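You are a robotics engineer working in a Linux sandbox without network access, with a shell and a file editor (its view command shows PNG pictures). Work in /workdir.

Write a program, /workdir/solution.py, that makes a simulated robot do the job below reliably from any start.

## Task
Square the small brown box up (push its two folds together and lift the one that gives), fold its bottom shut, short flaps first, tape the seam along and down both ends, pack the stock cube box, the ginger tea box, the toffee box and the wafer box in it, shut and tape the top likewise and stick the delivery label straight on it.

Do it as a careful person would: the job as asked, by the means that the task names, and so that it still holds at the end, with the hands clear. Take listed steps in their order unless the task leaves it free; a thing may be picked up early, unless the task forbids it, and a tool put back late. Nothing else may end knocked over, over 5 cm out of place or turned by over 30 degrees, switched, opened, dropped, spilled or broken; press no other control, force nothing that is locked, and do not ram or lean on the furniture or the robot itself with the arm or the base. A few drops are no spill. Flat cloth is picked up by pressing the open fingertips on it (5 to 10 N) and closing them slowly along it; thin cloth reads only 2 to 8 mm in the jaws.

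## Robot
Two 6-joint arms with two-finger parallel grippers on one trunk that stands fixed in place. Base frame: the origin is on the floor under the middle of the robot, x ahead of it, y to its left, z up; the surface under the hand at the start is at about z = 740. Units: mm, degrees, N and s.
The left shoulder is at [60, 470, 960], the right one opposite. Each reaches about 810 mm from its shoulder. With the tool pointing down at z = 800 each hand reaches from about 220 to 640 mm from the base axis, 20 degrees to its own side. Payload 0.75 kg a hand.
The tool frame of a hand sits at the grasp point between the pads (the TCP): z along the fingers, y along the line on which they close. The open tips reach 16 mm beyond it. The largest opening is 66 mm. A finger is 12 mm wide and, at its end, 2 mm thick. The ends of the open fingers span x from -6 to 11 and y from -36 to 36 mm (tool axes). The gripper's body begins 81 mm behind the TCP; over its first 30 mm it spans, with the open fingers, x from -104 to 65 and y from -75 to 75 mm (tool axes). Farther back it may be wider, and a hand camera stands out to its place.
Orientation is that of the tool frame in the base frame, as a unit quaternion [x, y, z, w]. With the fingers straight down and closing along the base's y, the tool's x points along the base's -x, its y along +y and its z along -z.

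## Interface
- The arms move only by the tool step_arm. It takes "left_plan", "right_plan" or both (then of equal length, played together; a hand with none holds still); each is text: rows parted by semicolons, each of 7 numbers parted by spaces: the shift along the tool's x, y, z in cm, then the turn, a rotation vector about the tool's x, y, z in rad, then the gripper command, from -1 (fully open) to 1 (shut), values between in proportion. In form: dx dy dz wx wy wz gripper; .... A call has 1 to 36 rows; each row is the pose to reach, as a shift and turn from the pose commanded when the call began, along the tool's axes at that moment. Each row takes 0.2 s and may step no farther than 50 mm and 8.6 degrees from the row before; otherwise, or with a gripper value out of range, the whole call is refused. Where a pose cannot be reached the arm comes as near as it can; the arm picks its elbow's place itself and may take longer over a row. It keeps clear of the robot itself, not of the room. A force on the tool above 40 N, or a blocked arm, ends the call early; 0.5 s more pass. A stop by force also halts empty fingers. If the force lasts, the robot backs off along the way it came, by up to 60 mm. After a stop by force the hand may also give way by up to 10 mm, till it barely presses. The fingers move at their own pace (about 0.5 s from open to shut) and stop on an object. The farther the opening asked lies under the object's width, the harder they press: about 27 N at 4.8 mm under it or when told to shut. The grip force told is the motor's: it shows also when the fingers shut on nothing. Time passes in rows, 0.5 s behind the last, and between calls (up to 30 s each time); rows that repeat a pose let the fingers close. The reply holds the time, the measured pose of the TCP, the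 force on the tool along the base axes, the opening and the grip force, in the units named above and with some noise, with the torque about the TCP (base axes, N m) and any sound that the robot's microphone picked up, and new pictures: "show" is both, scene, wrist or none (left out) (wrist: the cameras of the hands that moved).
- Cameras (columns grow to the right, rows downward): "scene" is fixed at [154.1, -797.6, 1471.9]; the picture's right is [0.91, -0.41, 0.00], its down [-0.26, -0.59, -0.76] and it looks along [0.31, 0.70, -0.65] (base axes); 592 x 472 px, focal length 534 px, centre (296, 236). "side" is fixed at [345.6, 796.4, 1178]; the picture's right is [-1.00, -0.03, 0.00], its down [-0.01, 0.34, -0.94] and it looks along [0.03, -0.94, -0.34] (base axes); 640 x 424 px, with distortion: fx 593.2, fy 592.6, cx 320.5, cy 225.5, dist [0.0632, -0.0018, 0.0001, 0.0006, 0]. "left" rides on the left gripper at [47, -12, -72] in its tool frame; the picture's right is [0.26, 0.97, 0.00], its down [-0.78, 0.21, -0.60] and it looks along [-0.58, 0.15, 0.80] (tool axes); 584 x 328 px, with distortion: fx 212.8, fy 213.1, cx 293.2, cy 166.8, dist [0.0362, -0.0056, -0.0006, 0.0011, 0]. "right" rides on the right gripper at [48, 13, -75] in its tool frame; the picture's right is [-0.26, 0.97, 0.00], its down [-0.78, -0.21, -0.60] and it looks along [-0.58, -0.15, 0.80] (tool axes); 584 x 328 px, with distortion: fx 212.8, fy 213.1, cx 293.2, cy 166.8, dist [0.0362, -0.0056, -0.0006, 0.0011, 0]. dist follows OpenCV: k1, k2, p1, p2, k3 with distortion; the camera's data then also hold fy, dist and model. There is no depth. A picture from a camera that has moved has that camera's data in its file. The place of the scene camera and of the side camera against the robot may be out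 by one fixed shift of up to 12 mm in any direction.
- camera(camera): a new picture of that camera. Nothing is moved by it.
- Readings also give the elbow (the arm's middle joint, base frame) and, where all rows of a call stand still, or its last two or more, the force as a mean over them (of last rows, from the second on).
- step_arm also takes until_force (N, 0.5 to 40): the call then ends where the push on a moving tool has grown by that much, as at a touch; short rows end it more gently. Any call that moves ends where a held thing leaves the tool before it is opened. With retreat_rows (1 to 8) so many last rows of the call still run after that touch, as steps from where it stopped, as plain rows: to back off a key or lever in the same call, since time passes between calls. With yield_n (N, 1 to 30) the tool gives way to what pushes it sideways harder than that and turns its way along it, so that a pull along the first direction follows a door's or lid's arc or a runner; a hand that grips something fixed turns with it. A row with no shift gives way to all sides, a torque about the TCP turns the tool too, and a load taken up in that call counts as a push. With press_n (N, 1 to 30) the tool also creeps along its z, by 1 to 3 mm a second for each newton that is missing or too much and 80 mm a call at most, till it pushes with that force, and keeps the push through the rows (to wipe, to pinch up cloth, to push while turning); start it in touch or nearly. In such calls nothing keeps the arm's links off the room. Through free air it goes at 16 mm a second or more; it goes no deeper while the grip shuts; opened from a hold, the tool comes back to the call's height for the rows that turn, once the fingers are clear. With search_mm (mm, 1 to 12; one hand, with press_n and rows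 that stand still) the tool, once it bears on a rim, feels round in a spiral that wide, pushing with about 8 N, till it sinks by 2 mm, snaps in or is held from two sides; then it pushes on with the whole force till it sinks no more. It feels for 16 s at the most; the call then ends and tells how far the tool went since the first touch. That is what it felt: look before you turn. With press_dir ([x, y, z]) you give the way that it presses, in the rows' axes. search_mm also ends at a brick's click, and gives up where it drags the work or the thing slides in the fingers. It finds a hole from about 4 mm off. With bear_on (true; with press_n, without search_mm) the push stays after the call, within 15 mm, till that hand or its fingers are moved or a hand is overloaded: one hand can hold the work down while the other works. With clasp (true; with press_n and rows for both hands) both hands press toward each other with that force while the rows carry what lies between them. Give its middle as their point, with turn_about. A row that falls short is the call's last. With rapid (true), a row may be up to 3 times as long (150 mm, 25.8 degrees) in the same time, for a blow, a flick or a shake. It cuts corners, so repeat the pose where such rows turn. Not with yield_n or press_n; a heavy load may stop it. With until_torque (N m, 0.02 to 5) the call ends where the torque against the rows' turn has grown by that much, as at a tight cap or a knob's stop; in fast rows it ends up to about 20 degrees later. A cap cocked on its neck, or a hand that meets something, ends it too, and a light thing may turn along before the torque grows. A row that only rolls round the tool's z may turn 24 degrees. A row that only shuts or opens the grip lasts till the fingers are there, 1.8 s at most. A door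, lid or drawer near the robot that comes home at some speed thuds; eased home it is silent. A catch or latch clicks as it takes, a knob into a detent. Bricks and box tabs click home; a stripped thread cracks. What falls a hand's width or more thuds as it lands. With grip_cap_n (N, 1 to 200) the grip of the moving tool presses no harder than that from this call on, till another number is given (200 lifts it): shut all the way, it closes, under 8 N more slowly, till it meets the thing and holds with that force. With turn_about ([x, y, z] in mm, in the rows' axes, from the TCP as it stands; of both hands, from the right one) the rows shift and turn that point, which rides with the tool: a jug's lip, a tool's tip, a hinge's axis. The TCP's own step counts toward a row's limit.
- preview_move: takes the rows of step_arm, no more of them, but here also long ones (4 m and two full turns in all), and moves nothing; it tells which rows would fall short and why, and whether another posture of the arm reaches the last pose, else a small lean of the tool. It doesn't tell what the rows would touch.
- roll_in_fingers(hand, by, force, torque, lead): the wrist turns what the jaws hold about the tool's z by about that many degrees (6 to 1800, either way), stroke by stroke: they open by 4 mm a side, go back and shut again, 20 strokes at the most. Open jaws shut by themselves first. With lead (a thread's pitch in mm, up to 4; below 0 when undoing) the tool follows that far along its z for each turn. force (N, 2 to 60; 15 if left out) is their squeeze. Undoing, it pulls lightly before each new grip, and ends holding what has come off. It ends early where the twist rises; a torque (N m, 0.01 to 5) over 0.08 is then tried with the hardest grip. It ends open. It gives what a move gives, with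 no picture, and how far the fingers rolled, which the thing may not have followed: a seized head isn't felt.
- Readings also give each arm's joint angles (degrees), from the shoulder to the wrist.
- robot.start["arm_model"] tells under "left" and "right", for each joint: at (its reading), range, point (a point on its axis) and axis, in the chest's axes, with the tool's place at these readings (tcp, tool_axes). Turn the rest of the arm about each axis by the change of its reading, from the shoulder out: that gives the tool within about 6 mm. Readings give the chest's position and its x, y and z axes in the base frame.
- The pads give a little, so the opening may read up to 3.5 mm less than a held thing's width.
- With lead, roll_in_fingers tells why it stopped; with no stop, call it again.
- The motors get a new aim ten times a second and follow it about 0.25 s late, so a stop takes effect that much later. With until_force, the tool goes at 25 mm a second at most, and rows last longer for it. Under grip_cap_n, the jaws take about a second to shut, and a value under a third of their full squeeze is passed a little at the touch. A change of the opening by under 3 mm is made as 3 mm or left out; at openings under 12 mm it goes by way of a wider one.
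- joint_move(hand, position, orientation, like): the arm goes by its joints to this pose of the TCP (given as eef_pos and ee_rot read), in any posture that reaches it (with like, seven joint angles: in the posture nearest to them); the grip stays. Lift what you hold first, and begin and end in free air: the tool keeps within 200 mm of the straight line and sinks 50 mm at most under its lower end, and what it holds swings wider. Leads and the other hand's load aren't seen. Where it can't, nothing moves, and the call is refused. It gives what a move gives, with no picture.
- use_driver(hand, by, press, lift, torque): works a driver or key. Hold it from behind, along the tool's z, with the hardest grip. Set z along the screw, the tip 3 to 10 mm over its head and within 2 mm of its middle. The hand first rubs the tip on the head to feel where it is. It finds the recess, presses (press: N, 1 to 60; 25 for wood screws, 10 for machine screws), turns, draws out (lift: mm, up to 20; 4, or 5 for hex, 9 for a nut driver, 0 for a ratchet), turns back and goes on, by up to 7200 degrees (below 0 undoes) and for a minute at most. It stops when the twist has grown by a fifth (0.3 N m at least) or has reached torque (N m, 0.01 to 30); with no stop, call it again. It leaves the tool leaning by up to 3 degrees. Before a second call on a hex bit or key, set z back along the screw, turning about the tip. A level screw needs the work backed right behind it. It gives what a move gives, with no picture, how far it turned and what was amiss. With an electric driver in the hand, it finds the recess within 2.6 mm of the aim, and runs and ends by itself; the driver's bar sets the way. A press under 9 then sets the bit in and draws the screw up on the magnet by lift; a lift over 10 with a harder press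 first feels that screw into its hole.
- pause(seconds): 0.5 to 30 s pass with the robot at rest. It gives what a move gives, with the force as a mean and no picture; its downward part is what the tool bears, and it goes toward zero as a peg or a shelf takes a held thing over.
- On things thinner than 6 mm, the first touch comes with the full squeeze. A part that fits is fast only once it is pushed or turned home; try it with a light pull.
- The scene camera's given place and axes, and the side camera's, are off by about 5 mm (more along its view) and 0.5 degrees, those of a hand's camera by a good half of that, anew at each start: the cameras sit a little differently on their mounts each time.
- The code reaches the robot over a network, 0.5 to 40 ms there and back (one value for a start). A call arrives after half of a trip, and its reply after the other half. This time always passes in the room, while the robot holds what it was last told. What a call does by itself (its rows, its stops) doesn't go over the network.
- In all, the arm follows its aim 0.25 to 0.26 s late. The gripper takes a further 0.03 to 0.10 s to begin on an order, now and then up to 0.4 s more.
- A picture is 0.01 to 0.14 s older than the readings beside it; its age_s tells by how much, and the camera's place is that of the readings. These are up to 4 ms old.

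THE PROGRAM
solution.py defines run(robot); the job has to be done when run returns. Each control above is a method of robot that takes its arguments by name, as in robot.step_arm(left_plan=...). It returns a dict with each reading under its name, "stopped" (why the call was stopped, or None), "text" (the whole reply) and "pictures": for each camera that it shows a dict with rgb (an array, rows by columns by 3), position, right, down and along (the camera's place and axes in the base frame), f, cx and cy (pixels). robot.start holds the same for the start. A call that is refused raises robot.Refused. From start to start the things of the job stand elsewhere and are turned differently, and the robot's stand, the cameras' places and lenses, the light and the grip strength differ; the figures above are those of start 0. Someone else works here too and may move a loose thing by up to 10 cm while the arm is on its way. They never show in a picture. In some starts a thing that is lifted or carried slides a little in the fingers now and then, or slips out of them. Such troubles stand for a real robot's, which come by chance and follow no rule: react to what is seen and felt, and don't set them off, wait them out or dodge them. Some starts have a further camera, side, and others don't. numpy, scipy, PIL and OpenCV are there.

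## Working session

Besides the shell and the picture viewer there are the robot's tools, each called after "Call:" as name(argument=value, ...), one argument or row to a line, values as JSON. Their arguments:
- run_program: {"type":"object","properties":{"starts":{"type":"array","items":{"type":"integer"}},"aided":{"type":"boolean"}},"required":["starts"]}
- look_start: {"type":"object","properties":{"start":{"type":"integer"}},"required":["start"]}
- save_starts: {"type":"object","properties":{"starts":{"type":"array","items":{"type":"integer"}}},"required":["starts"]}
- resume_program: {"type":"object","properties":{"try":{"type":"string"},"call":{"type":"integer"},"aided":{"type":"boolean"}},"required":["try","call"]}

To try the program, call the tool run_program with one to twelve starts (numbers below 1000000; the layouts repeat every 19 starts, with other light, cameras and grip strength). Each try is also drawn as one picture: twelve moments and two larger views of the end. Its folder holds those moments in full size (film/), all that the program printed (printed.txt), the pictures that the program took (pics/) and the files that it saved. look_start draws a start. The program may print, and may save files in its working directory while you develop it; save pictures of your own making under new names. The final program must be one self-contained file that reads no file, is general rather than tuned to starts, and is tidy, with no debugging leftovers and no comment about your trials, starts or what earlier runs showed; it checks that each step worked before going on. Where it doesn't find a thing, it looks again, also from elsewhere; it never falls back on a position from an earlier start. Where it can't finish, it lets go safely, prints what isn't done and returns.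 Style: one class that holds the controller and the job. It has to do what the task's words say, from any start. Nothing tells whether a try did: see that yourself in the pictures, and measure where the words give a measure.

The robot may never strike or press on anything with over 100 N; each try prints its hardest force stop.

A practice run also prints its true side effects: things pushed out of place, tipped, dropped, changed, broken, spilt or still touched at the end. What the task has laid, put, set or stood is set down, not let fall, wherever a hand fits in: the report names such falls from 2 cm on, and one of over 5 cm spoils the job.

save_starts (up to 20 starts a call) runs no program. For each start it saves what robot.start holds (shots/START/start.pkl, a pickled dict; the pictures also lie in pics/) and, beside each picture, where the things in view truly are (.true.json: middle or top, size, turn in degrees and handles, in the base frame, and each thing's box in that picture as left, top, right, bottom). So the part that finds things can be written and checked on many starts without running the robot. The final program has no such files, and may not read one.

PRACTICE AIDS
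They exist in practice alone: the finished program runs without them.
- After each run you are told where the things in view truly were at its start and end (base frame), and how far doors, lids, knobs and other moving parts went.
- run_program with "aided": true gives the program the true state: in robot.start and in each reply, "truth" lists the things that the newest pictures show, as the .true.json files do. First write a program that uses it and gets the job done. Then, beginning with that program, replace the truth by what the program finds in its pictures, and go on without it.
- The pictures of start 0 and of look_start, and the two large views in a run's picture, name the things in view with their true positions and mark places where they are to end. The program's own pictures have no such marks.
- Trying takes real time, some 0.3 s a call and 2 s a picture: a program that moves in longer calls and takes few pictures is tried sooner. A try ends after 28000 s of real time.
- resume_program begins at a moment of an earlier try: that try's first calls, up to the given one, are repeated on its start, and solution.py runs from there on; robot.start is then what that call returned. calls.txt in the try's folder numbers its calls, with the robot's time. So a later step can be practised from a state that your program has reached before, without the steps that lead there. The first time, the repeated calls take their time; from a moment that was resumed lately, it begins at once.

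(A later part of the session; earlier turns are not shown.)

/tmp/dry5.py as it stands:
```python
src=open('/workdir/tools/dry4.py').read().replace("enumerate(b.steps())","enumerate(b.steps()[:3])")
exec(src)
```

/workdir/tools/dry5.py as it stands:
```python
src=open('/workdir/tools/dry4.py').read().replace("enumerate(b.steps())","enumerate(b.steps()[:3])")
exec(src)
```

```bash
cd /workdir && cat src/b_ways.py src/f_carry.py src/b_box.py
```

```text
# ------------------------------------------------------------------ how the hands do each thing

def descent(T):
    return [shifted(T, 110 * UP), shifted(T, 42 * UP), T]


def goods_grip(half, pitch, roll, side):
    """A grip across one of the goods, in its frame. If it is rolled, the lower fingertip nudges it first."""
    R = rot(EX, roll) @ axes(lean(side * EX, pitch), x=side * EX)
    return tip([-side * np.clip(pitch, -9, 9), 8 * sin(roll), max(half[2] - 18, 33 * abs(sin(roll)) + 2 - half[2])], R)


def goods_picking(solid, *grip):
    T = solid[0] @ goods_grip(solid[1], *grip)
    above = shifted(back(T, 80), 30 * UP)
    return [above, back(T, 42), T, T, shifted(T, 25 * UP), above]


def gun_grip(slant):
    return tip([slant / 2 - 42.5, -18, -18], axes(lean(EX, slant), y=-EY))


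def gun_picking(x, home, slant, aside, turn, nearer):
    """The gun is gripped, drawn to its home and round, and rolled up on its sole: lifted as it lies, it would tip."""
    G, grip = lying(home + [-nearer, 0, turn], GUN_HEIGHT), gun_grip(slant)
    way = [G @ about([148, -57, -29], rot(UP, -aside) @ EY, a) @ grip for a in (0, 17, 34, 51, 68)]
    lifted = about(way[-1][:3, 3], rot(UP, home[2] + turn - aside) @ EY, 10) @ way[-1]
    return [*descent(lying(x, GUN_HEIGHT) @ grip), lying(home, GUN_HEIGHT) @ grip, *way, shifted(lifted, 60 * UP)]


def dragging(x, along, pull, turn):
    """The shut right hand presses on the flat carton, so far along from its middle, and draws it over the table."""
    return [tip(apply(lying(x), [along, 0, z]) + share * pull, rot(UP, turn) @ axes(lean(EX, 6), x=EY))
            for share, z in ((0, 55), (0, 14), (1, 14), (1, 55))]


def dragged(x, along, pull):
    """Where that leaves the carton, which trails behind the finger, less so from its left end."""
    turned = x[2] + math.degrees(pull @ lying(x)[:3, 1] * max(along, along / 2) / (along ** 2 + 110 ** 2))
    return np.r_[(apply(lying(x), along * EX) + pull - rot(UP, turned) @ EX * along)[:2], turned]


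def squaring_stop(x, heel, slant, side):
    """The shut left hand at the flat carton's left fold: above, down on the table, following the rising wall, off."""
    F = lying(x) @ pose([-185, 0, 0])
    steps = [(-14, 55, slant), (-11, -2, slant), (-5, 8, slant), (26, 14, 36), (45, 27, 43), (14, 32, 43), (-75, 125, 43)]
    return [F @ tip([u, 0, z], rot(EX, heel) @ axes(lean(EX, a), x=side * EY)) for u, z, a in steps]


def squaring_lift(x, slant, y, side):
    """The open right hand pushes the right fold and lifts it, then both tips bend the tube past square.

    The carton only buckles open if it is pushed right at the crease: one tip lies on it and so sets the height of the other.
    """
    def arc(angle, pivot, radius, height=0.0):
        return pivot + radius * cos(angle), height + (radius - height) * sin(angle)
    steps = [(383, 70), (383, 3.5), (358, 3.5), *[arc(a, 209, 150, 3.5) for a in (6, 12, 20)], arc(30, 207, 150, 3.5),
             arc(45, 211, 150, 3.5), arc(60, 211, 150, 3.5), arc(75, 242, 148), arc(90, 268, 146), arc(90, 270, 142),
             arc(105, 272, 139), arc(120, 274, 140), arc(135, 276, 142),
             *[arc(a, 275, 152) for a in (125, 113, 101, 90)], (300, 160), (320, 215)]
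    F = lying(x) @ pose([-191, 0, 0])
    return [F @ tip([u, y, z], axes(lean(-EX, slant if k < 7 else 6), y=side * EX), 33 * side) for k, (u, z) in enumerate(steps)]


def squared(x):
    """The tube that squaring makes of a flat carton."""
    return np.r_[apply(lying(x), [4, 0, 0])[:2], x[2] + 90, 13, np.zeros(4)]


def standing_up(x, B, along, slant, side):
    """A pinch on the upper one of the tube's bottom flaps, and the way that stands the tube at B by it."""
    L, flap = box_pose('tube', x), hinge(RIGHT, 0, x[3]) @ pose([0, along, 30])
    lifting, hanging = (flap @ pose(R=rot(EY, a)) @ tip([0, 0, 0], axes(lean(-EY, slant), y=side * EX)) for a in (-18, 0))
    way = [(L, 880, 0), (between(L, B, .4), 935, .5), (B, 925, 1), (B, B[2, 3], 1)]
    way = [pose([*T[:2, 3], z], T[:3, :3]) @ between(lifting, hanging, share) for T, z, share in way]
    return [back(L @ lifting, 65), L @ lifting, *way, back(way[-1], 80)]


def folding(B, crease, along, short, side, slant):
    """The shut hand folds a flap by bearing on its edge with the fingers' flank; a short one far past level."""
    steps = [(a, 36, sink, 77) for a, sink in ((-3, -40), (-3, -4), (3, 8), (15, 8), (30, 6), (45, 5), (60, 4))]
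    steps += [(76, 18, 3, 76)] + ([(92, 5, 2, 72), (112, 5, 2, 68), (130, 5, 2, 66)] if short else [(91, -15, 8, 74)])
    poses = []
    for angle, tilt, sink, radius in steps:
        point = rot(EY, angle) @ [0, along, radius] - rot(EY, max(angle, tilt + 23)) @ [4.5, 0, 22] - sink * UP
        poses.append(B @ crease @ tip(point, rot(EY, tilt) @ axes(lean(EY, slant), y=side * EX)))
    return poses


def folding_left(B, crease, along, turn):
    """The open left hand, nearly level, folds the left flap by its edge and draws back."""
    steps = [(-4, 4, -35), (-4, 4, -4), (0, 5, 8), (15, 11, 9), (30, 16, 7), (45, 19, 6), (60, 23, 5), (76, 27, 4),
             (92, 31, 4), (76, 27, 4), (60, 23, 5), (50, 20, -20), (25, 30, -55)]
    return [B @ crease @ pose(rot(EY, a) @ [0, along, 76] - sink * UP, rot(UP, turn) @ axes(lean(EX, 90 - pitch), x=UP))
            @ pose([13.5, 0, 6]) for a, pitch, sink in steps]


def holding_short(B):
    """The open right hand holds both short flaps down: a tip on the far one, a flank on the near one.

    It comes down heeled over, so that its body passes inside the right flap.
    """
    return [B @ tip([x, -36, z], rot(EX, -heel) @ axes(lean(EX, 25), x=EY), 33)
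            for x, z, heel in ((52, 170, 4), (52, 80, 8), (48, 42, 8), (48, 42, 0))]


def holding_long(B, crease, side, turn):
    """The open left hand closes the left flap and ends with a fingertip on each long flap."""
    R = rot(UP, turn) @ axes(lean(-EY, 48), y=side * EX)
    return [B @ tip(apply(crease, rot(EY, a) @ [-3, 5, radius]) + z * UP, R, 33 * side)
            for a, radius, z in ((36, 56, 45), (36, 56, 2), (60, 56, -2), (75, 56, -5), (90, 56, -22), (90, 53, -38))]


def holding_aside(start, B, turn):
    """The left hand leaves the seam to the gun and holds the box beside it."""
    R = rot(UP, turn) @ axes(lean(-EY, 55), y=np.sign(start[:3, 1] @ B[:3, 0]) * EX)
    return [start, shifted(start, 50 * UP)] + [B @ tip([40 - turn, 59 + turn / 8, TOP + z], R) for z in (25, -38)]


def taping(B, x, z, slope, askew=0, heel=0):
    """The gun's pose with its roller at x, z on the seam and its length sloping by so many degrees."""
    R = rot(EX, -heel) @ axes(-EY, x=EX * cos(slope) - UP * sin(slope)) @ rot(EY, askew)
    return B @ pose([x, 1, z] - R @ ROLLER, R)


def taping_steps(stance, grip):
    """The roller's steps: to the far end, up it, over the edge, along the seam, round, down the near end, cutting, off.

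    The jaws bear little twist, so on each end the gun points at the wall as nearly as table and stand allow.
    """
    askew = max(0, math.degrees(math.asin(grip[0, 2])) - 7)
    first, last = ((5, 0, 0), (7, 0, 0)) if stance == 'inverted' else ((11, 0, 12), (17, 0, 14))
    return dict(come=[(136, 70, 146), (134, 20, 150)], up=[(131, 20, 150), (111, 20, 150), (111, 58, 157)],
                over=[(112, 86, 140), (105, 80, 108)], start=[(104, 77, 100), (104, 51, 94), (56, 51, 94)], along=[(-92, 51, 94)],
                round=[(-108, 58, 94, askew / 2), *[(-128, 66, a, askew) for a in (84, 70, 56)], (-127, 65, 28), (-129, 62, *first)],
                down=[(-129, 53, *first), (-108, 53, *first), (-108, 20, *last)], cut=[(-113, 14, 44), (-112, 5, 56, askew / 3)],
                off=[(-141, 7, 56, askew / 3), (-150, 50, 56, askew / 3)])


def clasping(hand, B, E, z, along, pitch):
    """An open hand lies against a long wall, its large camera up, and goes with the box from B to E."""
    steps = [(B, 35, 25), (B, 10, 0), (B, -2, 0), (pose(E[:3, 3], between(B, E, .3)[:3, :3]), -2, 0), (E, -2, 0), (E, 14, 0),
             (E, 34, 60)]
    return [F @ tip([along, SIDE[hand] * (78.5 + away), z + up], axes(lean(-SIDE[hand] * EY, 90 - pitch), x=-UP))
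            for F, away, up in steps]


def turning_over(hand, B, E, turn, roll):
    """One hand's part in turning the box over from B to E: the right holds with spread fingers, the shut left is a pivot."""
    def at(F, angle, away):
        point, inward = [0, SIDE[hand] * (78.5 + away), -22], -SIDE[hand] * EY
        R = axes(lean(inward, 90 - 9 * cos(angle)), x=rot(EY, -turn * roll) @ UP) if hand == 'right' else \
            rot(EY, -turn * angle) @ axes(lean(inward, 82), x=rot(EY, turn * (angle - roll)) @ -UP)
        return F @ pose(R=rot(EY, turn * angle)) @ tip(point, R)
    high = [pose([*between(B, E, .5)[:2, 3], 942], between(B, E, .6 + k / 30)[:3, :3]) for k in range(13)]
    return [at(B, 0, away) for away in (28, 8, -6.5)] + [at(F, 15 * k, -6.5) for k, F in enumerate(high)] \
        + [at(shifted(E, z * UP), 180, away) for z, away in ((20, -6.5), (0, -6.5), (0, 12), (45, 34))]


def spreading(hand, B):
    """An open hand hooks over a long flap and bends it outward."""
    inward = -SIDE[hand] * EY
    return [B @ tip(apply(hinge(2 - SIDE[hand], a), [0, 0, 77]) + 14 * lean(inward, 68) + 6 * lean(inward, 158) + z * UP,
                    axes(lean(inward, 50), x=-UP))
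            for a, z in ((0, 40), (0, 4), (-3, -6), (-20, -6), (-40, -4), (-58, -3), (-35, 5), (-20, 50))]


def raising(hand, B, start):
    """An open hand pushes a long flap that leans outward by start nearly upright: farther, it would bar the short ones."""
    return [B @ tip(apply(hinge(2 - SIDE[hand], a), [-away, 0, 55]), axes(lean(-SIDE[hand] * EY, 70), x=-UP))
            for a, away in ((start - 5, 30), (start, 4), (-8, 4), (9, 4), (-12, 35))]


def packing(B, half, column, row, tilt):
    """The pose of one of the goods as it touches the box's floor, tipped on its inner edge."""
    edge = pose([52.5 * column, row * (68 - 2 * half[1]), -45], rot(EX, row * tilt))
    return B @ edge @ pose([0, row * half[1], half[2]])


def label_grip(turn, side):
    """The pinch on the label's free end, in the label's frame."""
    return tip([-43, 0, 0], rot(UP, turn) @ axes(lean(EX, 72), y=side * UP))


def peeling(L, grip):
    return [L @ shifted(grip, d) for d in ([-45, 0, 2], [0, 0, 0], [-15, 0, 12], [-50, 0, 30], [-110, 0, 70], [-110, 0, 120])]


def laying(L, grip):
    """The drooping label is drawn backward onto its place; then the open fingers rise and leave it."""
    def at(x, z, pitch):
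        return L @ pose([x, 0, z]) @ about([-43, 0, 0], EY, pitch) @ grip
    return [at(16, 95, 12), at(10, 45, 16), at(0, 9, 24), at(0, 13, 24), back(at(0, 13, 24), 22),
            shifted(back(at(0, 13, 24), 100), 100 * EY)]


def dabbing(L, spots, side):
    return [L @ tip([x, 0, z], axes(lean(-EX, 15), y=side * EY)) for x in spots for z in (28, -6, 28)][:-1]

    # -------------------------------------------------------------- carrying things

    def take(self, hand, name, script, options, width, opening, force):
        """Closes a hand on a thing, the best way that a script gives, and gives the option for that way.

        A way goes down to the grip in three poses; the fourth is where the thing would be put back.
        """
        def plan():
            option, _ = self.best(options, lambda *o: self.rate(hand, script(*o), (name, 'table'), opening)[0])
            self.reach(hand, script(*option), (name, 'table'))
            return option, script(*option)
        for _ in range(5):
            self.opening[hand], before = opening, self.known[name]
            plan()
            if np.linalg.norm(self.see(hand, name, here=True)[:2] - before[:2]) > 15:
                continue
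            self.opening[hand] = opening
            option, way = plan()
            self.move({hand: way[1]}, mm=16)
            self.settle(hand)
            if self.unmoved(hand, name):
                self.move({hand: way[2]}, mm=8)
                if -5 < self.jaws(hand, 0, rows=6, grip_cap_n=force) - width < 9:
                    self.holding[hand] = (name, way, opening, width)
                    del self.solids[name]
                    return option
                self.jaws(hand, opening, grip_cap_n=200)
            self.move({hand: way[1::-1]}, mm=16)
        raise Trouble('the fingers missed the %s' % name)

    def put(self, hand, way, opening, into=None):
        """Sets what a hand holds down at the end of a way, and goes back along it."""
        self.reach(hand, way, ('table',))
        if into and not self.unmoved(hand, into):
            raise Trouble('the box has been moved')
        self.move({hand: way[1:-1]}, mm=14)
        self.settle(hand)
        self.move({hand: way[-1]}, mm=6)
        self.unload(hand)
        self.jaws(hand, opening, rows=3)
        self.move({hand: way[1::-1] if into else descent(way[-1])[0]}, mm=14, grip_cap_n=200)

    def lost(self, hand):
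        return hand in self.holding and self.reading[hand + '_width'] < self.holding[hand][3] - 7

    def unload(self, hand):
        self.load[hand], self.held[hand] = np.zeros(4), np.zeros((0, 4))
        return self.holding.pop(hand)[0]

    def put_back(self, hand):
        name, way, opening, _ = self.holding[hand]
        self.put(hand, way[:2:-1], opening)
        self.note(name, self.known[name] if name in GOODS else self.gun_home)

    def grip_for(self, hand, name, solid, grips):
        """The best of some grips on one of the goods, and its merit."""
        return self.best(grips, lambda *grip: self.rate(hand, goods_picking(solid, *grip), (name, 'table'), OPEN)[0])

    def lift_goods(self, hand, name, grips):
        """Picks up one of the goods, and gives the tool's pose in its frame."""
        def script(*grip):
            return goods_picking(self.solids[name][0], *grip)
        half = self.solids[name][0][1]
        pitch, _, side = self.take(hand, name, script, grips, 2 * half[1] - 1, OPEN, 6)
        grip = shifted(goods_grip(half, pitch, 0, side), (self.at(hand) - self.aim(hand))[2, 3] * UP)
        self.load[hand] = GOODS_LOAD
        self.held[hand] = np.array([[*apply(inv(grip), [x, 0, 0]), half[2]] for x in (-24, 0, 24)])
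        self.move({hand: self.holding[hand][1][4:]}, mm=14)
        return grip

    def handy(self, name, x):
        """The merit of the right hand's grip for packing one of the goods that lies at x."""
        return self.grip_for('right', name, goods_solids(name, x)[0], PACKING_GRIPS)[1]

    def free_spots(self, name):
        spots = [np.r_[x, y, turn, self.known[name][3]] for y in np.arange(-40, self.table[1] - 50, 40)
                 for x in np.arange(max(self.table[0] + 38, 265), 510, 45) for turn in range(-165, 180, 45)]
        return [x for x in spots if gap(goods_solids(name, x)[0], self.obstacles((name,))) > 25]

    def shift_goods(self, name, spots):
        """Sets one of the goods on one of some spots, best where the right hand can take it, and tells whether it could."""
        def spot_for(hand, grip):
            def merit(x):
                way = descent(goods_solids(name, x)[0][0] @ grip)
                found = self.rate(hand, way, (name, 'table'), OPEN, load=GOODS_LOAD)[0]
                return found if found < WORST else found + np.clip(self.handy(name, x) - 20, -12, 0)
            return self.best([(abs(x[1]) / 100, x) for x in spots], merit)
        solid, = self.solids[name]
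        grips = {hand: self.grip_for(hand, name, solid, SHIFTING_GRIPS) for hand in SIDE}
        merits = {hand: merit - abs(roll) / 1.5 + 4 * SIDE[hand] for hand, ((pitch, roll, side), merit) in grips.items()
                  if merit > WORST and spot_for(hand, goods_grip(solid[1], pitch, 0, side))[1] > -12}
        if not merits:
            return False
        hand = max(merits, key=merits.get)
        grip = self.lift_goods(hand, name, SHIFTING_GRIPS)
        (spot,), _ = spot_for(hand, grip)
        self.put(hand, descent(goods_solids(name, spot)[0][0] @ grip), OPEN)
        self.note(name, spot)
        return True

    def choose_both(self, script, options, openings, ignore=()):
        """The ways that a script gives the two hands for the best of its options, and their merit."""
        option, merit = self.best(options, lambda *o: least(self.rate(hand, script(hand, *o), ('box', *ignore), opening)[0]
                                                            for hand, opening in zip(SIDE, openings)))
        return {hand: script(hand, *option) for hand in SIDE}, merit

    def together(self, ways, openings, ignore=('box',)):
        """Takes both hands to the beginnings of their ways."""
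        for hand, opening in zip(SIDE, openings):
            self.opening[hand] = opening
            self.reach(hand, ways[hand], ignore)
            self.busy.add(hand)
        self.busy.clear()

    def both(self, ways, first, last, mm):
        self.move({hand: ways[hand][first:last + 1] for hand in SIDE}, mm=mm, deg=6)

# ------------------------------------------------------------------ the box

FAR, LEFT, NEAR, RIGHT = range(4)
OVER = pose(R=rot(EY, 180))
BOX_HEIGHT = {'inverted': 866.3, 'upright': 792.5}
TOP = 53.5
BENCH, FILLING = np.array([355., -130, -31]), np.array([370., -235, 0])
CREEP = np.array([0, -10, -5])      # how the light, empty box shifts while its short flaps pull it square


def hinge(side, angle=0.0, skew=0.0):
    """An upper flap in the frame of the standing box: x inward, y along its crease, z along the flap."""
    x, y, z = rot(UP, 90 * side) @ ([76.75, 0, 51] if side % 2 else [111.75, 0, 47])
    turn = 180 + 90 * side - (0 if side % 2 else skew)
    return pose([x + y * sin(skew), y * cos(skew), z], rot(UP, turn) @ rot(EY, angle))


def box_pose(stance, x):
    """The frame of the squared box: in its middle, x along the seam, z through the end that is worked on."""
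    if stance == 'tube':
        return lying(x, TABLE + 1.75 + 76.75 * cos(x[3])) @ pose(R=axes(-EX, y=-UP))
    return lying(x, BOX_HEIGHT[stance])


def box_solids(stance, x):
    """Walls and flaps of the squared box. x: its place and heading, its skew, and how far its flaps are folded."""
    B, solids = box_pose(stance, x), []
    for side in range(4):
        half = 110 if side % 2 else 74
        wall = B @ hinge(side, 0, x[3])
        below = (51 if side % 2 else 47) * 2 + (3 if stance == 'upright' else 76)
        solids.append(block(wall, [-1.75, -half - 1, -below], [1.75, half + 1, 0]))
        solids.append(block(wall @ pose(R=rot(EY, x[4 + side])), [-1.75, -half, 0], [1.75, half, 76]))
    return solids


def with_flaps(x, angles):
    return np.r_[x[:4], [angles.get(flap, x[4 + flap]) for flap in range(4)]]


def footprint(x, margin=0):
    return block(lying(x), [-114 - margin, -79 - margin, 0], [114 + margin, 79 + margin, 60])
```

```bash
cd /workdir && cat src/d_look.py src/e_find.py; cat dev/dev.py; cat lg lt mk2.sh
```

```text
    # -------------------------------------------------------------- looking

    def viewpoints(self, hand, target, distance, slant, ignore=(), headings=(0, 360), below=-17, count=300):
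        """Postures from which the hand's camera has a free sight of a point, so many degrees below its axis."""
        found, chance, solids = [], self.random.uniform, self.obstacles(ignore)
        theirs, sizes = self.balls(OTHER[hand], self.wanted[OTHER[hand]])
        for _ in range(count):
            along = lean(rot(UP, chance(*headings)) @ EX, chance(*slant))
            eye = target - chance(*distance) * along
            camera = pose(eye, rot(along, chance(0, 360)) @ axes(along, x=EX) @ rot(EX, below))
            postures = [q for q in self.postures(hand, camera @ inv(self.mount[hand])) if self.ease(q[None]) > 10 and abs(q[4]) > .35]
            sight = np.linspace(eye, target - 70 * along, 12)
            if postures and (np.linalg.norm(sight[:, None] - theirs, axis=2) - sizes).min() > 30 \
                    and all(block_distance(sight, solid).min() > 15 for solid in solids):
                found += postures
        found = np.reshape(found, (-1, 6))
        return found[(self.clearance(hand, found, opening=OPEN) > 35) & (found[:, 2] < 2.5)] if len(found) else found

    def picture(self, hand):
        """A view from a hand's camera: straightened, sorted by colour, with the arms marked as hiding it."""
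        shot = self.call('camera', camera=hand)['pictures'][hand]
        view = dict(hand=hand, joints=self.joints(hand), focus=np.array([shot['f'], shot.get('fy', shot['f'])]),
                    centre=np.array([shot['cx'], shot['cy']]) - .5)
        lens = np.vstack([np.column_stack([np.diag(view['focus']), view['centre']]), UP])
        rgb = cv2.undistort(shot['rgb'], lens, np.array(shot.get('dist', [0] * 5), float)).astype(np.float32)
        colours = view['colours'] = classify(rgb, self.cast.setdefault(hand, colour_cast(rgb)))
        fingers = np.vstack([(FINGER + [0, self.reading[hand + '_width'] / 2, 0]) * [1, s, 1] for s in (1, -1)])
        fingers = outline(view, project(view, self.mount[hand], fingers), np.arange(len(fingers)).reshape(2, -1))[0]
        other, (height, width) = OTHER[hand], colours.shape
        centres, radii = self.balls(other, self.joints(other), held=np.zeros((0, 4)))
        centres = apply(inv(self.camera(view)), centres[0])
        sight = rays(view, np.stack(np.meshgrid(np.arange(1.5, width, 4), np.arange(1.5, height, 4)), -1))
        beside = np.sqrt(np.abs((centres ** 2).sum(1) - np.maximum(sight @ centres.T, 0) ** 2)) - radii
        beside = cv2.resize(beside.min(-1), (width, height))
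        plain = grown(~grown(~np.isin(colours, [COLOURS.index('grey'), COLOURS.index('dark')]) & (fingers == 0), 2), 3)
        vivid = np.isin(colours, [COLOURS.index(name) for name in ('yellow', 'green', 'red', 'blue')])
        hidden = ~vivid & ((fingers > 0) | (beside < -2)) | plain & (grown(fingers, 20) | (beside < 30))
        colours[hidden | grown(rgb.max(-1) == 0, 2)] = COLOURS.index('hidden')
        return dict(view, rgb=rgb, logs=np.log(cv2.GaussianBlur(rgb, (0, 0), 1) + 12), layers=[*cv2.split(chroma(rgb, .4)), rgb[..., 1] / 500])

    def camera(self, view):
        return self.tool(view['hand'], view['joints']) @ self.mount[view['hand']]

    def drawn(self, views, model):
        """The pixels of a model's corners in each view, and for each look the rows of its shapes."""
        shapes = [shape for look in model for shape in model[look]]
        rows = iter(np.split(np.arange(sum(map(len, shapes))), np.cumsum([len(shape) for shape in shapes])))
        pixels = np.array([project(view, self.camera(view), np.vstack(shapes)) for view in views])
        return pixels, {look: [next(rows) for _ in model[look]] for look in model}

    def cover(self, views, model):
        """The sum of the evidence that a model covers."""
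        pixels, groups = self.drawn(views, model)
        total = 0
        for (view, seen), look in itertools.product(zip(views, pixels), groups):
            mask = outline(view, seen, groups[look])[0]
            total += cv2.mean(evidence(view, look), mask)[0] * cv2.countNonZero(mask)
        return total

    def search(self, views, model, guesses, steps):
        """The parameters, climbed to from the best of some guesses, with which a model covers most evidence.

        Those from the fifth on are the angles of flaps, which may hardly show: they change only for a clear gain.
        """
        def worth(x):
            return self.cover(views, model(x)) - np.minimum(40 * np.abs(x - guesses[0])[4:], 350).sum()
        results = []
        for score, x in sorted(((worth(x), x) for x in guesses), key=lambda r: -r[0])[:3]:
            for scale in (1, .5, .25, .12):
                before = None
                while before != score:
                    before = score
                    for step in np.vstack([np.diag(steps), -np.diag(steps)]) * scale:
                        trial = worth(x + step) if step.any() else score
                        if trial > score + 2:
                            score, x = trial, x + step
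            results.append((score, np.array(x, float)))
        return max(results, key=lambda r: r[0])[1]

    def refine(self, views, model, x, spread, prior=None, widths=(10, 6, 3, 2)):
        """Fits a model's outline to the edges in the views.

        Gives its numbers, for each view how many edge points it hit and sought, and how unsure each number is.
        """
        prior = x if prior is None else prior
        for width in widths:
            pixels, groups = self.drawn(views, model(x))
            slopes = np.stack([self.drawn(views, model(x + d))[0] - pixels for d in .01 * np.eye(len(x))], -1) / .01
            found = [(k, *edges(view, look, pixels[k], groups[look], width))
                     for k, view in enumerate(views) for look in groups]
            misses = np.concatenate([A @ pixels[k].ravel() - b for k, A, b, _ in found])
            J = np.vstack([A @ slopes[k].reshape(-1, len(x)) for k, A, _, _ in found])
            step, stiff = np.zeros(len(x)), (max(width / 3, 1) / np.array(spread, float)) ** 2
            for scale in (1, .5, .3, .25, .25):
                weighted = J.T / (1 + ((misses + J @ step) / (scale * width)) ** 2)
                step = -np.linalg.solve(weighted @ J + np.diag(stiff), weighted @ misses + stiff * (x - prior))
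            x = x + step
        owners = np.concatenate([[k] * len(b) for k, _, b, _ in found]).astype(int)
        hits = np.bincount(owners, np.abs(misses + J @ step) < 1.5, len(views))
        sought = np.bincount([k for k, *_ in found], [sought for *_, sought in found])
        return x, hits, sought, np.sqrt(np.diag(np.linalg.inv(weighted @ J + np.diag(stiff))))

    def blobs(self, views, look, height, low, high):
        """Where patches of a look lie at some height, within these bounds of x and y."""
        found = []
        for view in views:
            camera = self.camera(view)
            _, _, stats, middles = cv2.connectedComponentsWithStats(cv2.erode((evidence(view, look) > 0).astype(np.uint8), None))
            for sight in rays(view, middles[1:][stats[1:, 4] > 40]) @ camera[:3, :3].T:
                point = (camera[:3, 3] + sight * (height - camera[2, 3]) / min(sight[2], -.01))[:2]
                if (point > low).all() and (point < high).all():
                    found.append(point)
        return found

    # -------------------------------------------------------------- finding things

    def note(self, name, x):
        """Keeps what is known of a thing; the box is one thing in whichever stance."""
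        self.known[name] = np.array(x, float)
        if name in STANCES:
            self.stance = name
        if name != 'label':
            self.solids['box' if name in STANCES else name] = THINGS[name]['solids'](self.known[name])

    def fit(self, views, name, guesses):
        """A thing's numbers as some views show them, and whether its outline matches them well."""
        model, spread = THINGS[name]['model'], np.array(THINGS[name]['spread'])
        x = self.search(views, model, guesses, np.r_[20, 20, 10, np.where(spread[3:] > 10, 24, 0)])
        x, hits, sought, doubt = self.refine(views, model, x, spread)
        return x, hits.sum() > max(.5 * sought.sum(), 12) and doubt[:3].max() < 2

    def spot(self, views, name, low, high, headings, extras=()):
        """Guesses at a thing's numbers, from the patches of its colour between two corners of the table."""
        patches = self.blobs(views, THINGS[name]['look'], THINGS[name]['height'], low, high)
        return [np.r_[p, a, extras] for p in patches for a in headings]

    def see(self, hand, name, here=False, otherwise=None):
        """Finds a thing anew with a hand's camera: from where that is, if here, and else or then from elsewhere.

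        For the box, otherwise gives the angles that some flaps have if they are not as they should be.
        """
        kind, before, views = THINGS[name], self.known[name], []
        x = before
        for attempt in range(4):
            if attempt or not here:
                if attempt > 1 and OTHER[hand] not in self.busy:
                    self.park(OTHER[hand])
                fan = 22 + 15 * attempt if name in BOX_HEIGHT else 180
                places = self.viewpoints(hand, np.r_[x[:2], kind['height']], np.add(kind['distance'], [0, 60 * attempt]),
                                         np.add(kind['slant'], [0, 5 * attempt]),
                                         ('box' if name in (*STANCES, 'label') else name,),
                                         heading(x[:2] - SHOULDER[hand][:2]) + np.array([-fan, fan]))
                places = [q for q in places if all(apart(self.tool(hand, q), self.tool(hand, view['joints']))[1] > 35
                                                   for view in views)]
                if not places:
                    continue
                self.opening[hand] = OPEN
                self.travel(hand, min(places, key=lambda q: np.abs(q - self.wanted[hand]).sum()))
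            views = views[-1:] + [self.picture(hand)]
            turns = (0, 45, 90, 135) if name in GOODS else before[2] + np.arange(-25, 335 if name in self.dropped else 26, 25)
            guesses = [before] + [guess for face in (range(3) if name in GOODS and attempt else [None])
                                  for guess in self.spot(views, name, before[:2] - 130 - 60 * attempt, before[:2] + 130 + 60 * attempt,
                                                         turns, before[3:] if face is None else face)]
            x, sure = self.fit(views, name, guesses + [with_flaps(guess, otherwise) for guess in guesses if otherwise])
            if sure:
                self.note(name, x)
                return x
        raise Trouble('the %s is not to be seen' % ('box' if name in STANCES else name))

    def unmoved(self, hand, name):
        """Whether, seen from where a hand is, a thing still stands where it was found."""
        kind, before = THINGS[name], self.known[name]
        x, hits, sought, _ = self.refine([self.picture(hand)], kind['model'], before, np.minimum(kind['spread'], 4),
                                         widths=(16, 8, 4, 3))
        return hits[0] >= .3 * sought[0] - 3 and np.linalg.norm(x[:2] - before[:2]) < (16 if name in STANCES else 8)

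    def adjust(self, views, x, widths):
        """Fits the flat carton's place and the errors of both arms and their cameras to views of the carton."""
        def model(x):
            for hand, errors in zip(SIDE, x[3:].reshape(2, 15)):
                self.offset[hand], self.base[hand] = np.radians(errors[:6]), errors[6:9]
                self.mount[hand] = shifted(MOUNT[hand], errors[9:12]) @ pose(R=cv2.Rodrigues(np.radians(errors[12:]))[0])
            return flat_model(x)
        spread = [1e4] * 3 + [.8, .8, .8, 3, 3, 3, 12, 5, 5, 5, 4, 4, .3, .3, .3] * 2
        x, hits, sought, _ = self.refine(views, model, x, spread, np.r_[x[:3], np.zeros(30)], widths)
        model(x)
        return x, hits / np.maximum(sought, 1)

    def overview(self, shift):
        """Pictures of the whole table from both hands, high above it."""
        def above(hand, pitch):
            R = rot(EY, -pitch) @ rot(UP, -15 * SIDE[hand]) @ DOWN
            return pose([310 + 2 * pitch, 230 * SIDE[hand] - 100 + shift, 1110], R)
        views = []
        for hand in sorted(SIDE, key=lambda h: -self.arm_gap(h, self.postures(h, above(h, -5))[0])[0]):
            self.reach(hand, [above(hand, -5), above(hand, 15)])
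        for pitch in (-5, 15):
            self.move({hand: [above(hand, pitch)] * 2 for hand in SIDE})
            views += [self.picture(hand) for hand in SIDE]
        return views

    def tour(self, hand, target, count=7):
        """Pictures of a point from postures that differ as much as they can."""
        places, chosen, views = self.viewpoints(hand, target, (200, 430), (0, 55), ('unseen',), count=1200), [self.wanted[hand]], []
        for _ in range(min(count, len(places))):
            chosen.append(places[np.linalg.norm((places[:, None] - chosen) * [2, 2, 2, 1, 1.5, .7], axis=2).min(1).argmax()])
        chosen = chosen[1:]
        while chosen:
            self.travel(hand, chosen.pop(np.argmin([np.abs(q - self.wanted[hand]).sum() for q in chosen])))
            views.append(self.picture(hand))
        return views

    def table_edges(self, views):
        """How near to the robot and how far to the left the table top reaches."""
        grid, hidden = np.mgrid[150:700:5, -600:560:5, TABLE:TABLE + 1].reshape(3, -1).T, COLOURS.index('hidden')
        colours = np.array([map_coordinates(view['colours'], project(view, self.camera(view), grid).T[::-1], order=0, cval=hidden)
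                            for view in views])
        top = grid[(colours == COLOURS.index('table')).sum(0) > .6 * (colours != hidden).sum(0)]
        return np.percentile(top[:, 0], 1), np.percentile(top[:, 1], 99)

    def survey(self):
        """Calibrates both arms on the flat carton's outline, and finds everything on the table."""
        self.solids['unseen'] = [block(pose(), [STAND, -800, 700], [900, 600, 830]), block(pose(), [640, -800, 700], [900, 600, 1050])]
        views = self.overview(self.random.uniform(-60, 60) if self.cast else 0)
        guesses = self.spot(views, 'flat', (120, -600), (680, 100), range(-135, -40, 30))
        if not guesses:
            raise Trouble('the flat box is not to be seen')
        x = np.r_[self.search(views, flat_model, guesses, [24, 24, 12]), np.zeros(30)]
        x, _ = self.adjust(views, x, (40, 30, 20, 10, 5, 3))
        for hand in SIDE:
            self.park(OTHER[hand])
            views += self.tour(hand, apply(lying(x), [-60 * SIDE[hand], 0, 0]))
        x, shares = self.adjust(views, x, (30, 20, 10, 5, 3, 2, 2))
        if np.sort(shares)[2] < .45:
            raise Trouble('the pictures of the flat box do not agree')
        self.note('flat', x[:3])
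        self.table = self.table_edges(views[:4])
        areas = {'tape gun': ((200, -850), (780, -200), (-30, 0, 30, 60)), 'feeder': ((380, -150), (780, 450), (-30, 0, 30)),
                 'leaflet': ((550, -750), (1100, 250), (-30, 0, 30)),
                 **{name: ((170, -220), (740, 480), (0, 45, 90, 135), 0) for name in GOODS}}
        for name, area in areas.items():
            guesses, model = self.spot(views[:4], name, *area), THINGS[name]['model']
            if not guesses and name != 'leaflet':
                raise Trouble('the %s is not to be seen' % name)
            if name == 'feeder':
                model = lambda x: {**THINGS['feeder']['model'](x), 'dark/white grey': [corners(feeder_solids(x)[0])]}
            if guesses:
                rough = self.search(views[:4], model, guesses, np.r_[24, 24, 12, np.zeros(len(guesses[0]) - 3)])
                self.note(name, self.fit(views, name, [rough])[0])
        del self.solids['unseen']

import pickle, copy, os, sys, time, json, glob, traceback
np.set_printoptions(precision=1, suppress=True, linewidth=200)
BOX = 'small brown box'; GUN = 'red tape gun'
def fmt(v): return '[' + ' '.join('%.0f' % a for a in np.ravel(v)) + ']'
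class Dev(Packer):
    """logging, truth and resume; every step stores the state so that resume=(try, k) goes on from step k"""
    def __init__(self, robot, resume=None, last=99, once=False):
        self.n = 0; self.truth = {}; self.k = 0
        Packer.__init__(self, robot) if not resume else None
        if resume:
            self.adrift = set(); self.dropped = set(); self.setbacks = 0
            self.__dict__.update(pickle.load(open('/workdir/runs/%s/m%s.pkl' % resume, 'rb'))); self.robot = robot
        else:
            for t in robot.start.get('truth') or []: self.truth[t['name']] = dict(t, n=0)
        self.troubled = resume and str(resume[1]).startswith('T')
        self.first, self.last, self.once = self.k, last, once
    def log(self, *a):
        open('log.txt', 'a').write(' '.join(' '.join(map(str, a)).split()) + '\n')
    def steps(self):
        return Packer.steps(self)[self.first:self.last + 1]
    def attempt(self, what, step):
        names = [w for w, _ in Packer.steps(self)]
        if what in names:
            self.k = names.index(what)
            if not os.path.exists('m%d.pkl' % self.k): self.mark(self.k)
        def logged():
            try: step()
            except Exception as e:
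                self.log('TROUBLE', self.n, what, repr(e)[:200], ['%s:%d' % (f.name, f.lineno) for f in traceback.extract_tb(sys.exc_info()[2])][1:]); raise
        ok = Packer.attempt(self, what, logged)
        if not ok:
            self.snap('scene'); self.mark('T%d' % self.n)
            if self.once: raise StopIteration
        return ok
    def work(self):
        if self.troubled: self.attempt('let go', self.let_go)
        try: Packer.work(self); self.k += 1; self.mark(self.k)
        except StopIteration: pass
    def where(self):
        f, out = sys._getframe(2), []
        while f and f.f_code.co_name != 'logged':
            if f.f_code.co_name not in ('play', 'call', 'both', '<listcomp>', '_run_module_as_main', '_run_code', '<module>') and f.f_lineno < Dev.__init__.__code__.co_firstlineno: out.append((f.f_code.co_name, f.f_lineno))
            f = f.f_back
        return '/'.join(n for n, _ in out[::-1]) + (':%d' % out[min(1, len(out) - 1)][1] if out else '')
    def call(self, control, **a):
        self.n += 1
        r = Packer.call(self, control, **a); moved = []
        for t in r.get('truth') or []:
            old = self.truth.get(t['name'], {}); ref = old.get('ref')
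            if 'yaw' in t and (t['name'] == BOX or not t['name'].startswith(BOX)):
                now = np.r_[t['centre'], t['yaw'], t['tilt']]
                if ref is not None and np.abs(now - ref).max() > 1.5: moved.append(t['name']); ref = now
                if ref is None: ref = now
            self.truth[t['name']] = dict(t, n=self.n, ref=ref)
        if control == 'step_arm': self.tell(self.where(), [h[0] for h in SIDE if h + '_plan' in a], moved)
        elif control != 'camera': self.tell(self.where(), a.get('hand', 'r')[0], moved)
        else:
            if moved: self.tell('camera', '', moved)
            self.shot = r['pictures'][a['camera']]
            pickle.dump(dict(p=self.shot, cam=a['camera'], q={h: self.joints(h) for h in SIDE}, truth=r.get('truth'), offset=self.offset, base=self.base, mount=self.mount, cast=self.cast, known=self.known, stance=self.stance, where=self.where(), width={h: self.reading[h + '_width'] for h in SIDE}), open('%03d.pk' % self.n, 'wb'))
        for line in r['text'].split('\n'):
            k = line.split(':')[0]
            if not (k.startswith(('left_', 'right_', 'chest', 'clock', 'taken', 'stops so far')) or 'allow a turn' in k): self.log('  >', self.n, line[:250])
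        return r
    def rows(self, hand, path):
        pickle.dump((self.n + 1, hand, np.array(path), self.joints(hand)), open('paths.pkl', 'ab'))
        return Packer.rows(self, hand, path)
    def mark(self, name):
        d = {k: v for k, v in self.__dict__.items() if k not in ('robot', 'shot')}
        d['reading'] = {k: v for k, v in self.reading.items() if k != 'pictures'}
        pickle.dump(d, open('m%s.pkl' % name, 'wb')); self.log('MARK', name, 'call', self.n, 't=%.0f' % self.reading['clock'])
    def snap(self, cam):
        self.call('camera', camera=cam)
    def refine(self, *a, **k):
        r = Packer.refine(self, *a, **k)
        self.log('  fit', self.n, self.where(), np.round(r[0][:8], 1), 'hits', fmt(r[1]), 'of', fmt(r[2]), 'doubt %.1f' % r[3][:3].max())
        return r
    def see(self, hand, name, *a, **k):
        x = Packer.see(self, hand, name, *a, **k); t = self.true_x(name)
        self.log('  SAW', name, fmt(x), '' if t is None else 'error ' + fmt(np.r_[x[:2] - t[:2], wrap(x[2] - t[2], 180)]))
        return x
    def true_x(self, name):
        try:
            if name == 'flat': F = true_flat({n: t for n, t in self.truth.items() if t['n'] >= self.n - 1}); return np.r_[apply(F, [185, 0, 0])[:2], heading(F[:, 0])]
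            if name in STANCES:
                T = self.true_box(2); return np.r_[T[:2, 3], self.truth[BOX]['yaw'] + (90 if name == 'tube' else 0)]
            t = self.truth[{'tape gun': GUN, 'feeder': 'delivery label', 'label': 'delivery label'}.get(name, name)]
            return np.r_[t['centre'][:2], t['yaw'] + (90 if name in ('feeder', 'label') else 0)]
        except Exception: return None
    def tell(self, tag, hands='lr', things=()):
        r = self.reading; s = '%d %s t=%.0f' % (self.n, tag, r['clock'])
        for h in SIDE:
            if h[0] in hands: s += ' | %s %s e%s F%s w%.1f' % (h[0].upper(), fmt(self.at(h)[:3, 3]), fmt(self.at(h)[:3, 3] - self.aim(h)[:3, 3]), fmt(r[h + '_contact_force']), r[h + '_width']) + (' g%.0f' % r[h + '_grasp_force'] if 'jaws' in tag else '')
        ang = {''.join(w[0] for w in n.split()[3:]): t['now'] for n, t in sorted(self.truth.items()) if 'now' in t and t['n'] == self.n}
        old = self.__dict__.setdefault('ang', {}); ang = {k: v for k, v in ang.items() if abs(v - old.get(k, 0)) > 1.5}; old.update(ang)
        s += ' | ' + ' '.join('%s %.0f' % a for a in ang.items() if a[0] not in ('bw', 'rw') or 'lw' not in ang)
        for n in things:
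            t = self.truth[n]; s += ' | %s %s y%d t%d' % (n[:5], fmt(t['centre']), t['yaw'], t['tilt'])
            if n == GUN and 'roll' in tag: s = s[:s.rindex('|') + 2] + gunpose(self)
        if 'roll' in tag: s += ' box %s' % (fmt(apply(inv(self.box()), self.true_box()[:3, 3])))
        self.log(s)
    def true_box(self, fresh=1):
        """origin in the middle, X left->right, Y to the top flaps, Z front->back"""
        M = {'front': (0, 0, -76.75), 'back': (0, 0, 76.75), 'left': (-111.75, 0, 0), 'right': (111.75, 0, 0)}; A = []; P = []
        last = max(t['n'] for n, t in self.truth.items() if n.startswith(BOX))
        for n, t in self.truth.items():
            w = n.split()[3:]
            if not n.startswith(BOX) or t['n'] < last - fresh + 1 or w == ['inside']: continue
            if not w: A.append(M['front']); P.append(t['centre'])
            elif w[1] == 'wall': A.append(M[w[0]]); P.append(t['centre'])
            else: A.append(np.add(M[w[0]], [0, (51 if w[0] in ('front', 'back') else 47) * (1 if w[1] == 'top' else -1), 0])); P.append(t['pivot'])
        A, P = np.array(A, float), np.array(P, float)
        R = Rotation.align_vectors(P - P.mean(0), A - A.mean(0))[0].as_matrix()
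        return pose(P.mean(0) - R @ A.mean(0), R)
def gunpose(b):
    t = b.truth[GUN]; c = np.array(t['centre'], float); h = np.array(t['handles'], float).ravel()[:3] - c; Bi = inv(b.box())
    h = Bi[:3, :3] @ h; phi = math.degrees(math.atan2(h[2], -h[0])) + 11; zz = cos(t['tilt']); r = apply(Bi, c) + Rotation.align_vectors([unit(h), [0, -1, zz]], [unit([-88, -18, 0]), UP], weights=[10, 1])[0].apply(ROLLER)
    return 'phi %.0f t%.0f roller %s fk %s' % (phi, t['tilt'], fmt(r), fmt(apply(Bi @ b.at('right') @ inv(b.grip), ROLLER)))
def true_flat(T):
    loc = {'': (110, 0), ' left wall': (75, 0), ' back wall': (260, 0), ' right wall': (295, 0), ' left top flap': (75, 85), ' left bottom flap': (75, -85), ' right top flap': (295, 85), ' right bottom flap': (295, -85), ' front top flap': (110, 88.7), ' front bottom flap': (110, -88.7), ' back top flap': (260, 88.7), ' back bottom flap': (260, -88.7)}
    A = np.array([v for k, v in loc.items() if BOX + k in T]); B = np.array([T[BOX + k]['centre'][:2] for k in loc if BOX + k in T]); assert len(A) > 1
    a = A - A.mean(0); b = B - B.mean(0); R = rot(UP, math.degrees(math.atan2((a[:, 0] * b[:, 1] - a[:, 1] * b[:, 0]).sum(), (a * b).sum())))
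    return pose(np.r_[B.mean(0) - R[:2, :2] @ A.mean(0), 740], R)
#!/bin/bash
# lg run from to [regex to drop]
awk -v a=$2 -v b=$3 '{n=($1=="fit"||$1==">"||$1=="TROUBLE")?$2:($1!~/^[0-9]+$/)?m:$1; m=n; if(n+0>=a&&n+0<=b)print}' /workdir/runs/$1/log.txt | grep -Ev "${4:-travel.*\| *$}" | sed -E 's/ t=[0-9]+//; s/\/move//; s/^([0-9]+ |fit [0-9]+ )([a-z_]+\/)*([a-z_]+\/[a-z_]+:)/\1\3/; s/ w66.0| w65.9| w66.1| w0.0| w0.1//g; s/ \| *$//; s/ \|//g; s/-0([] ])/0\1/g; s/; the commanded.*//; s/a move ended early: //'
#!/bin/bash
/workdir/lg $1 $2 $3 xxx | grep -E "roll:|heard|^PASS|seal/tape:" | sed -E 's/[a-z_\/]*roll:[0-9]+ //; s/R \[[-0-9 ]+\] //; s/roller //; s/ \|//g; s/F\[[-0-9 ]+\] //; s/phi //; s/ w21.8//; s/seal\/tape:[0-9]+ L \[[-0-9 ]+\]/L/' | awk '{b=$0; sub(/.* box /,"",b); if(b==last) sub(/ box \[.*/,""); else if ($0~/ box /) last=b; print}' | tr '\n' '~' | sed -E 's/~> [0-9]+ heard:/ </g; s/rip,? ?/r/g' | tr '~' '\n'
#!/bin/bash
cd /workdir; ./mk.sh src/[a-y]_*.py dev/dev.py "$@"
```

```bash
cd /workdir && (timeout 500 python3 tools/dry5.py > /tmp/dry5.txt 2>&1 &) ; grep -n "TROUBLE" runs/075_start30/log.txt | cut -c1-200; ./lg 075_start30 196 234 xxx | cut -c1-260
```

```text
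202:TROUBLE 190 shut and tape its bottom Trouble('the tape has gaps') ['seal:1794']
228:TROUBLE 210 shut and tape its bottom Trouble('an arm could not follow') ['seal:1792', 'tape:1742', 'take_gun:1703', 'take:1287', 'move:956']
256:TROUBLE 232 shut and tape its bottom Trouble('an arm could not follow') ['seal:1792', 'tape:1742', 'take_gun:1703', 'take:1287', 'move:956']
577:TROUBLE 518 shut and tape the top Trouble('an arm could not follow') ['seal:1792', 'tape:1742', 'take_gun:1703', 'take:1287', 'move:956']
605:TROUBLE 540 shut and tape the top Trouble('an arm could not follow') ['seal:1792', 'tape:1742', 'take_gun:1703', 'take:1287', 'move:956']
633:TROUBLE 562 shut and tape the top Trouble('an arm could not follow') ['seal:1792', 'tape:1742', 'take_gun:1703', 'take:1287', 'move:956']
661:TROUBLE 584 shut and tape the top Trouble('an arm could not follow') ['seal:1792', 'tape:1742', 'take_gun:1703', 'take:1287', 'move:956']
689:TROUBLE 606 shut and tape the top Trouble('an arm could not follow') ['seal:1792', 'tape:1742', 'take_gun:1703', 'take:1287', 'move:956']
196 reach/travel:992 L [339 -64 1020] e[2 1 -2] F[-3 5 -1]
197 seal/shut:1665 L [331 -92 936] e[5 -8 41] F[1 -1 20]
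198 see/travel:1172 R [145 -285 1128] e[0 1 -2] F[0 1 -2] w65.7
fit 199 see/fit:1178 [ 341. -109.3 -31.8 1. 87.4 90.5 89.6 89.3] hits [111] of [131] doubt 0.4
SAW inverted [341 -109 -32 1 87 91 90 89] error [5 -2 -1]
200 see/travel:1172 R [310 -431 958] e[0 1 -2] F[-1 1 1] w65.7
fit 201 see/fit:1178 [ 343.9 -499.8 2.6] hits [79] of [93] doubt 0.4
SAW tape gun [344 -500 3] error [0 -3 1]
202 reach/travel:992 R [301 -520 875] e[-1 -1 -1] F[0 1 2] w43.9
fit 203 see/fit:1178 [ 345.3 -497.6 1.8] hits [116] of [123] doubt 0.1
SAW tape gun [345 -498 2] error [1 -1 0]
204 reach/travel:992 R [303 -517 875] e[-1 0 -1] F[1 -1 1] w43.9
205 take_gun/take:1284 R [302 -515 808] e[-2 1 0] F[1 1 2] w43.9
206 take/settle:1285 R [301 -515 807] e[-2 2 -1] F[1 0 2] w43.9
fit 207 take/unmoved:1286 [ 346.3 -496.7 2. ] hits [128] of [166] doubt 0.1
208 take_gun/take:1287 R [303 -516 772] e[0 0 6] F[2 -1 2] w43.9
> 208 right hand out of reach, approached as far as the arm can: row 6 (row 6: the arm would meet the robot's body; short by 6.0 mm and 0.0 degrees)
209 take/anchor:955 L [332 -91 936] e[7 -7 41] F[2 -2 19]
210 take/anchor:955 R [304 -517 772] e[0 0 0] F[1 0 -2] w43.9
TROUBLE 210 shut and tape its bottom Trouble('an arm could not follow') ['seal:1792', 'tape:1742', 'take_gun:1703', 'take:1287', 'move:956']
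MARK T211 call 211
212 let_go:1872 L [326 -51 1003] e[-1 1 -3] F[2 -2 -1]
213 let_go:1872 R [295 -518 861] e[1 -1 0] F[1 0 -4] w43.9
214 park/travel:983 L [300 450 1092] e[0 0 2] F[3 -1 2]
215 park/travel:983 R [300 -452 1090] e[0 -2 0] F[1 0 -2] w43.9
216 see/travel:1172 R [218 -356 1115] e[0 -1 1] F[3 1 2] w65.7
fit 217 see/fit:1178 [ 343. -106.9 -30.4 2.5 84.3 89.5 89.6 88.8] hits [96] of [141] doubt 0.5
SAW inverted [343 -107 -30 2 84 90 90 89] error [7 1 1]
218 reach/travel:992 L [339 -64 1024] e[0 1 2] F[-2 4 0]
219 seal/shut:1665 L [334 -93 935] e[6 -8 40] F[2 -2 21]
220 see/travel:1172 R [208 -344 1115] e[-1 1 1] F[1 -1 3] w65.7
fit 221 see/fit:1178 [ 341.5 -108.5 -31. 2.2 88.4 89.6 90. 89.3] hits [83] of [114] doubt 0.5
SAW inverted [342 -109 -31 2 88 90 90 89] error [6 -1 0]
222 see/travel:1172 R [313 -496 981] e[-1 0 -1] F[-3 -1 -1] w65.7
fit 223 see/fit:1178 [ 344.4 -498.5 2.3] hits [98] of [102] doubt 0.2
SAW tape gun [344 -498 2] error [0 -1 0]
224 reach/travel:992 R [304 -518 878] e[1 0 2] F[0 1 2] w43.9
fit 225 see/fit:1178 [ 345.4 -497.5 1.9] hits [118] of [127] doubt 0.1
SAW tape gun [345 -497 2] error [1 0 0]
226 reach/travel:992 R [304 -517 877] e[0 0 1] F[-1 0 0] w43.9
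227 take_gun/take:1284 R [304 -516 810] e[0 0 2] F[1 1 1] w43.9
228 take/settle:1285 R [302 -515 806] e[-2 2 -3] F[0 1 2] w43.9
fit 229 take/unmoved:1286 [ 346.2 -497. 2.3] hits [124] of [164] doubt 0.1
230 take_gun/take:1287 R [302 -516 774] e[-1 1 8] F[1 -1 2] w43.9
> 230 right hand out of reach, approached as far as the arm can: row 6 (row 6: the arm would meet the robot's body; short by 10.0 mm and 0.0 degrees)
231 take/anchor:955 L [334 -93 935] e[6 -8 40] F[2 -1 20]
232 take/anchor:955 R [302 -516 774] e[0 0 0] F[0 -1 -2] w43.9
TROUBLE 232 shut and tape its bottom Trouble('an arm could not follow') ['seal:1792', 'tape:1742', 'take_gun:1703', 'take:1287', 'move:956']
MARK T233 call 233
234 let_go:1872 L [327 -53 1004] e[0 1 -1] F[2 -3 -2]
```

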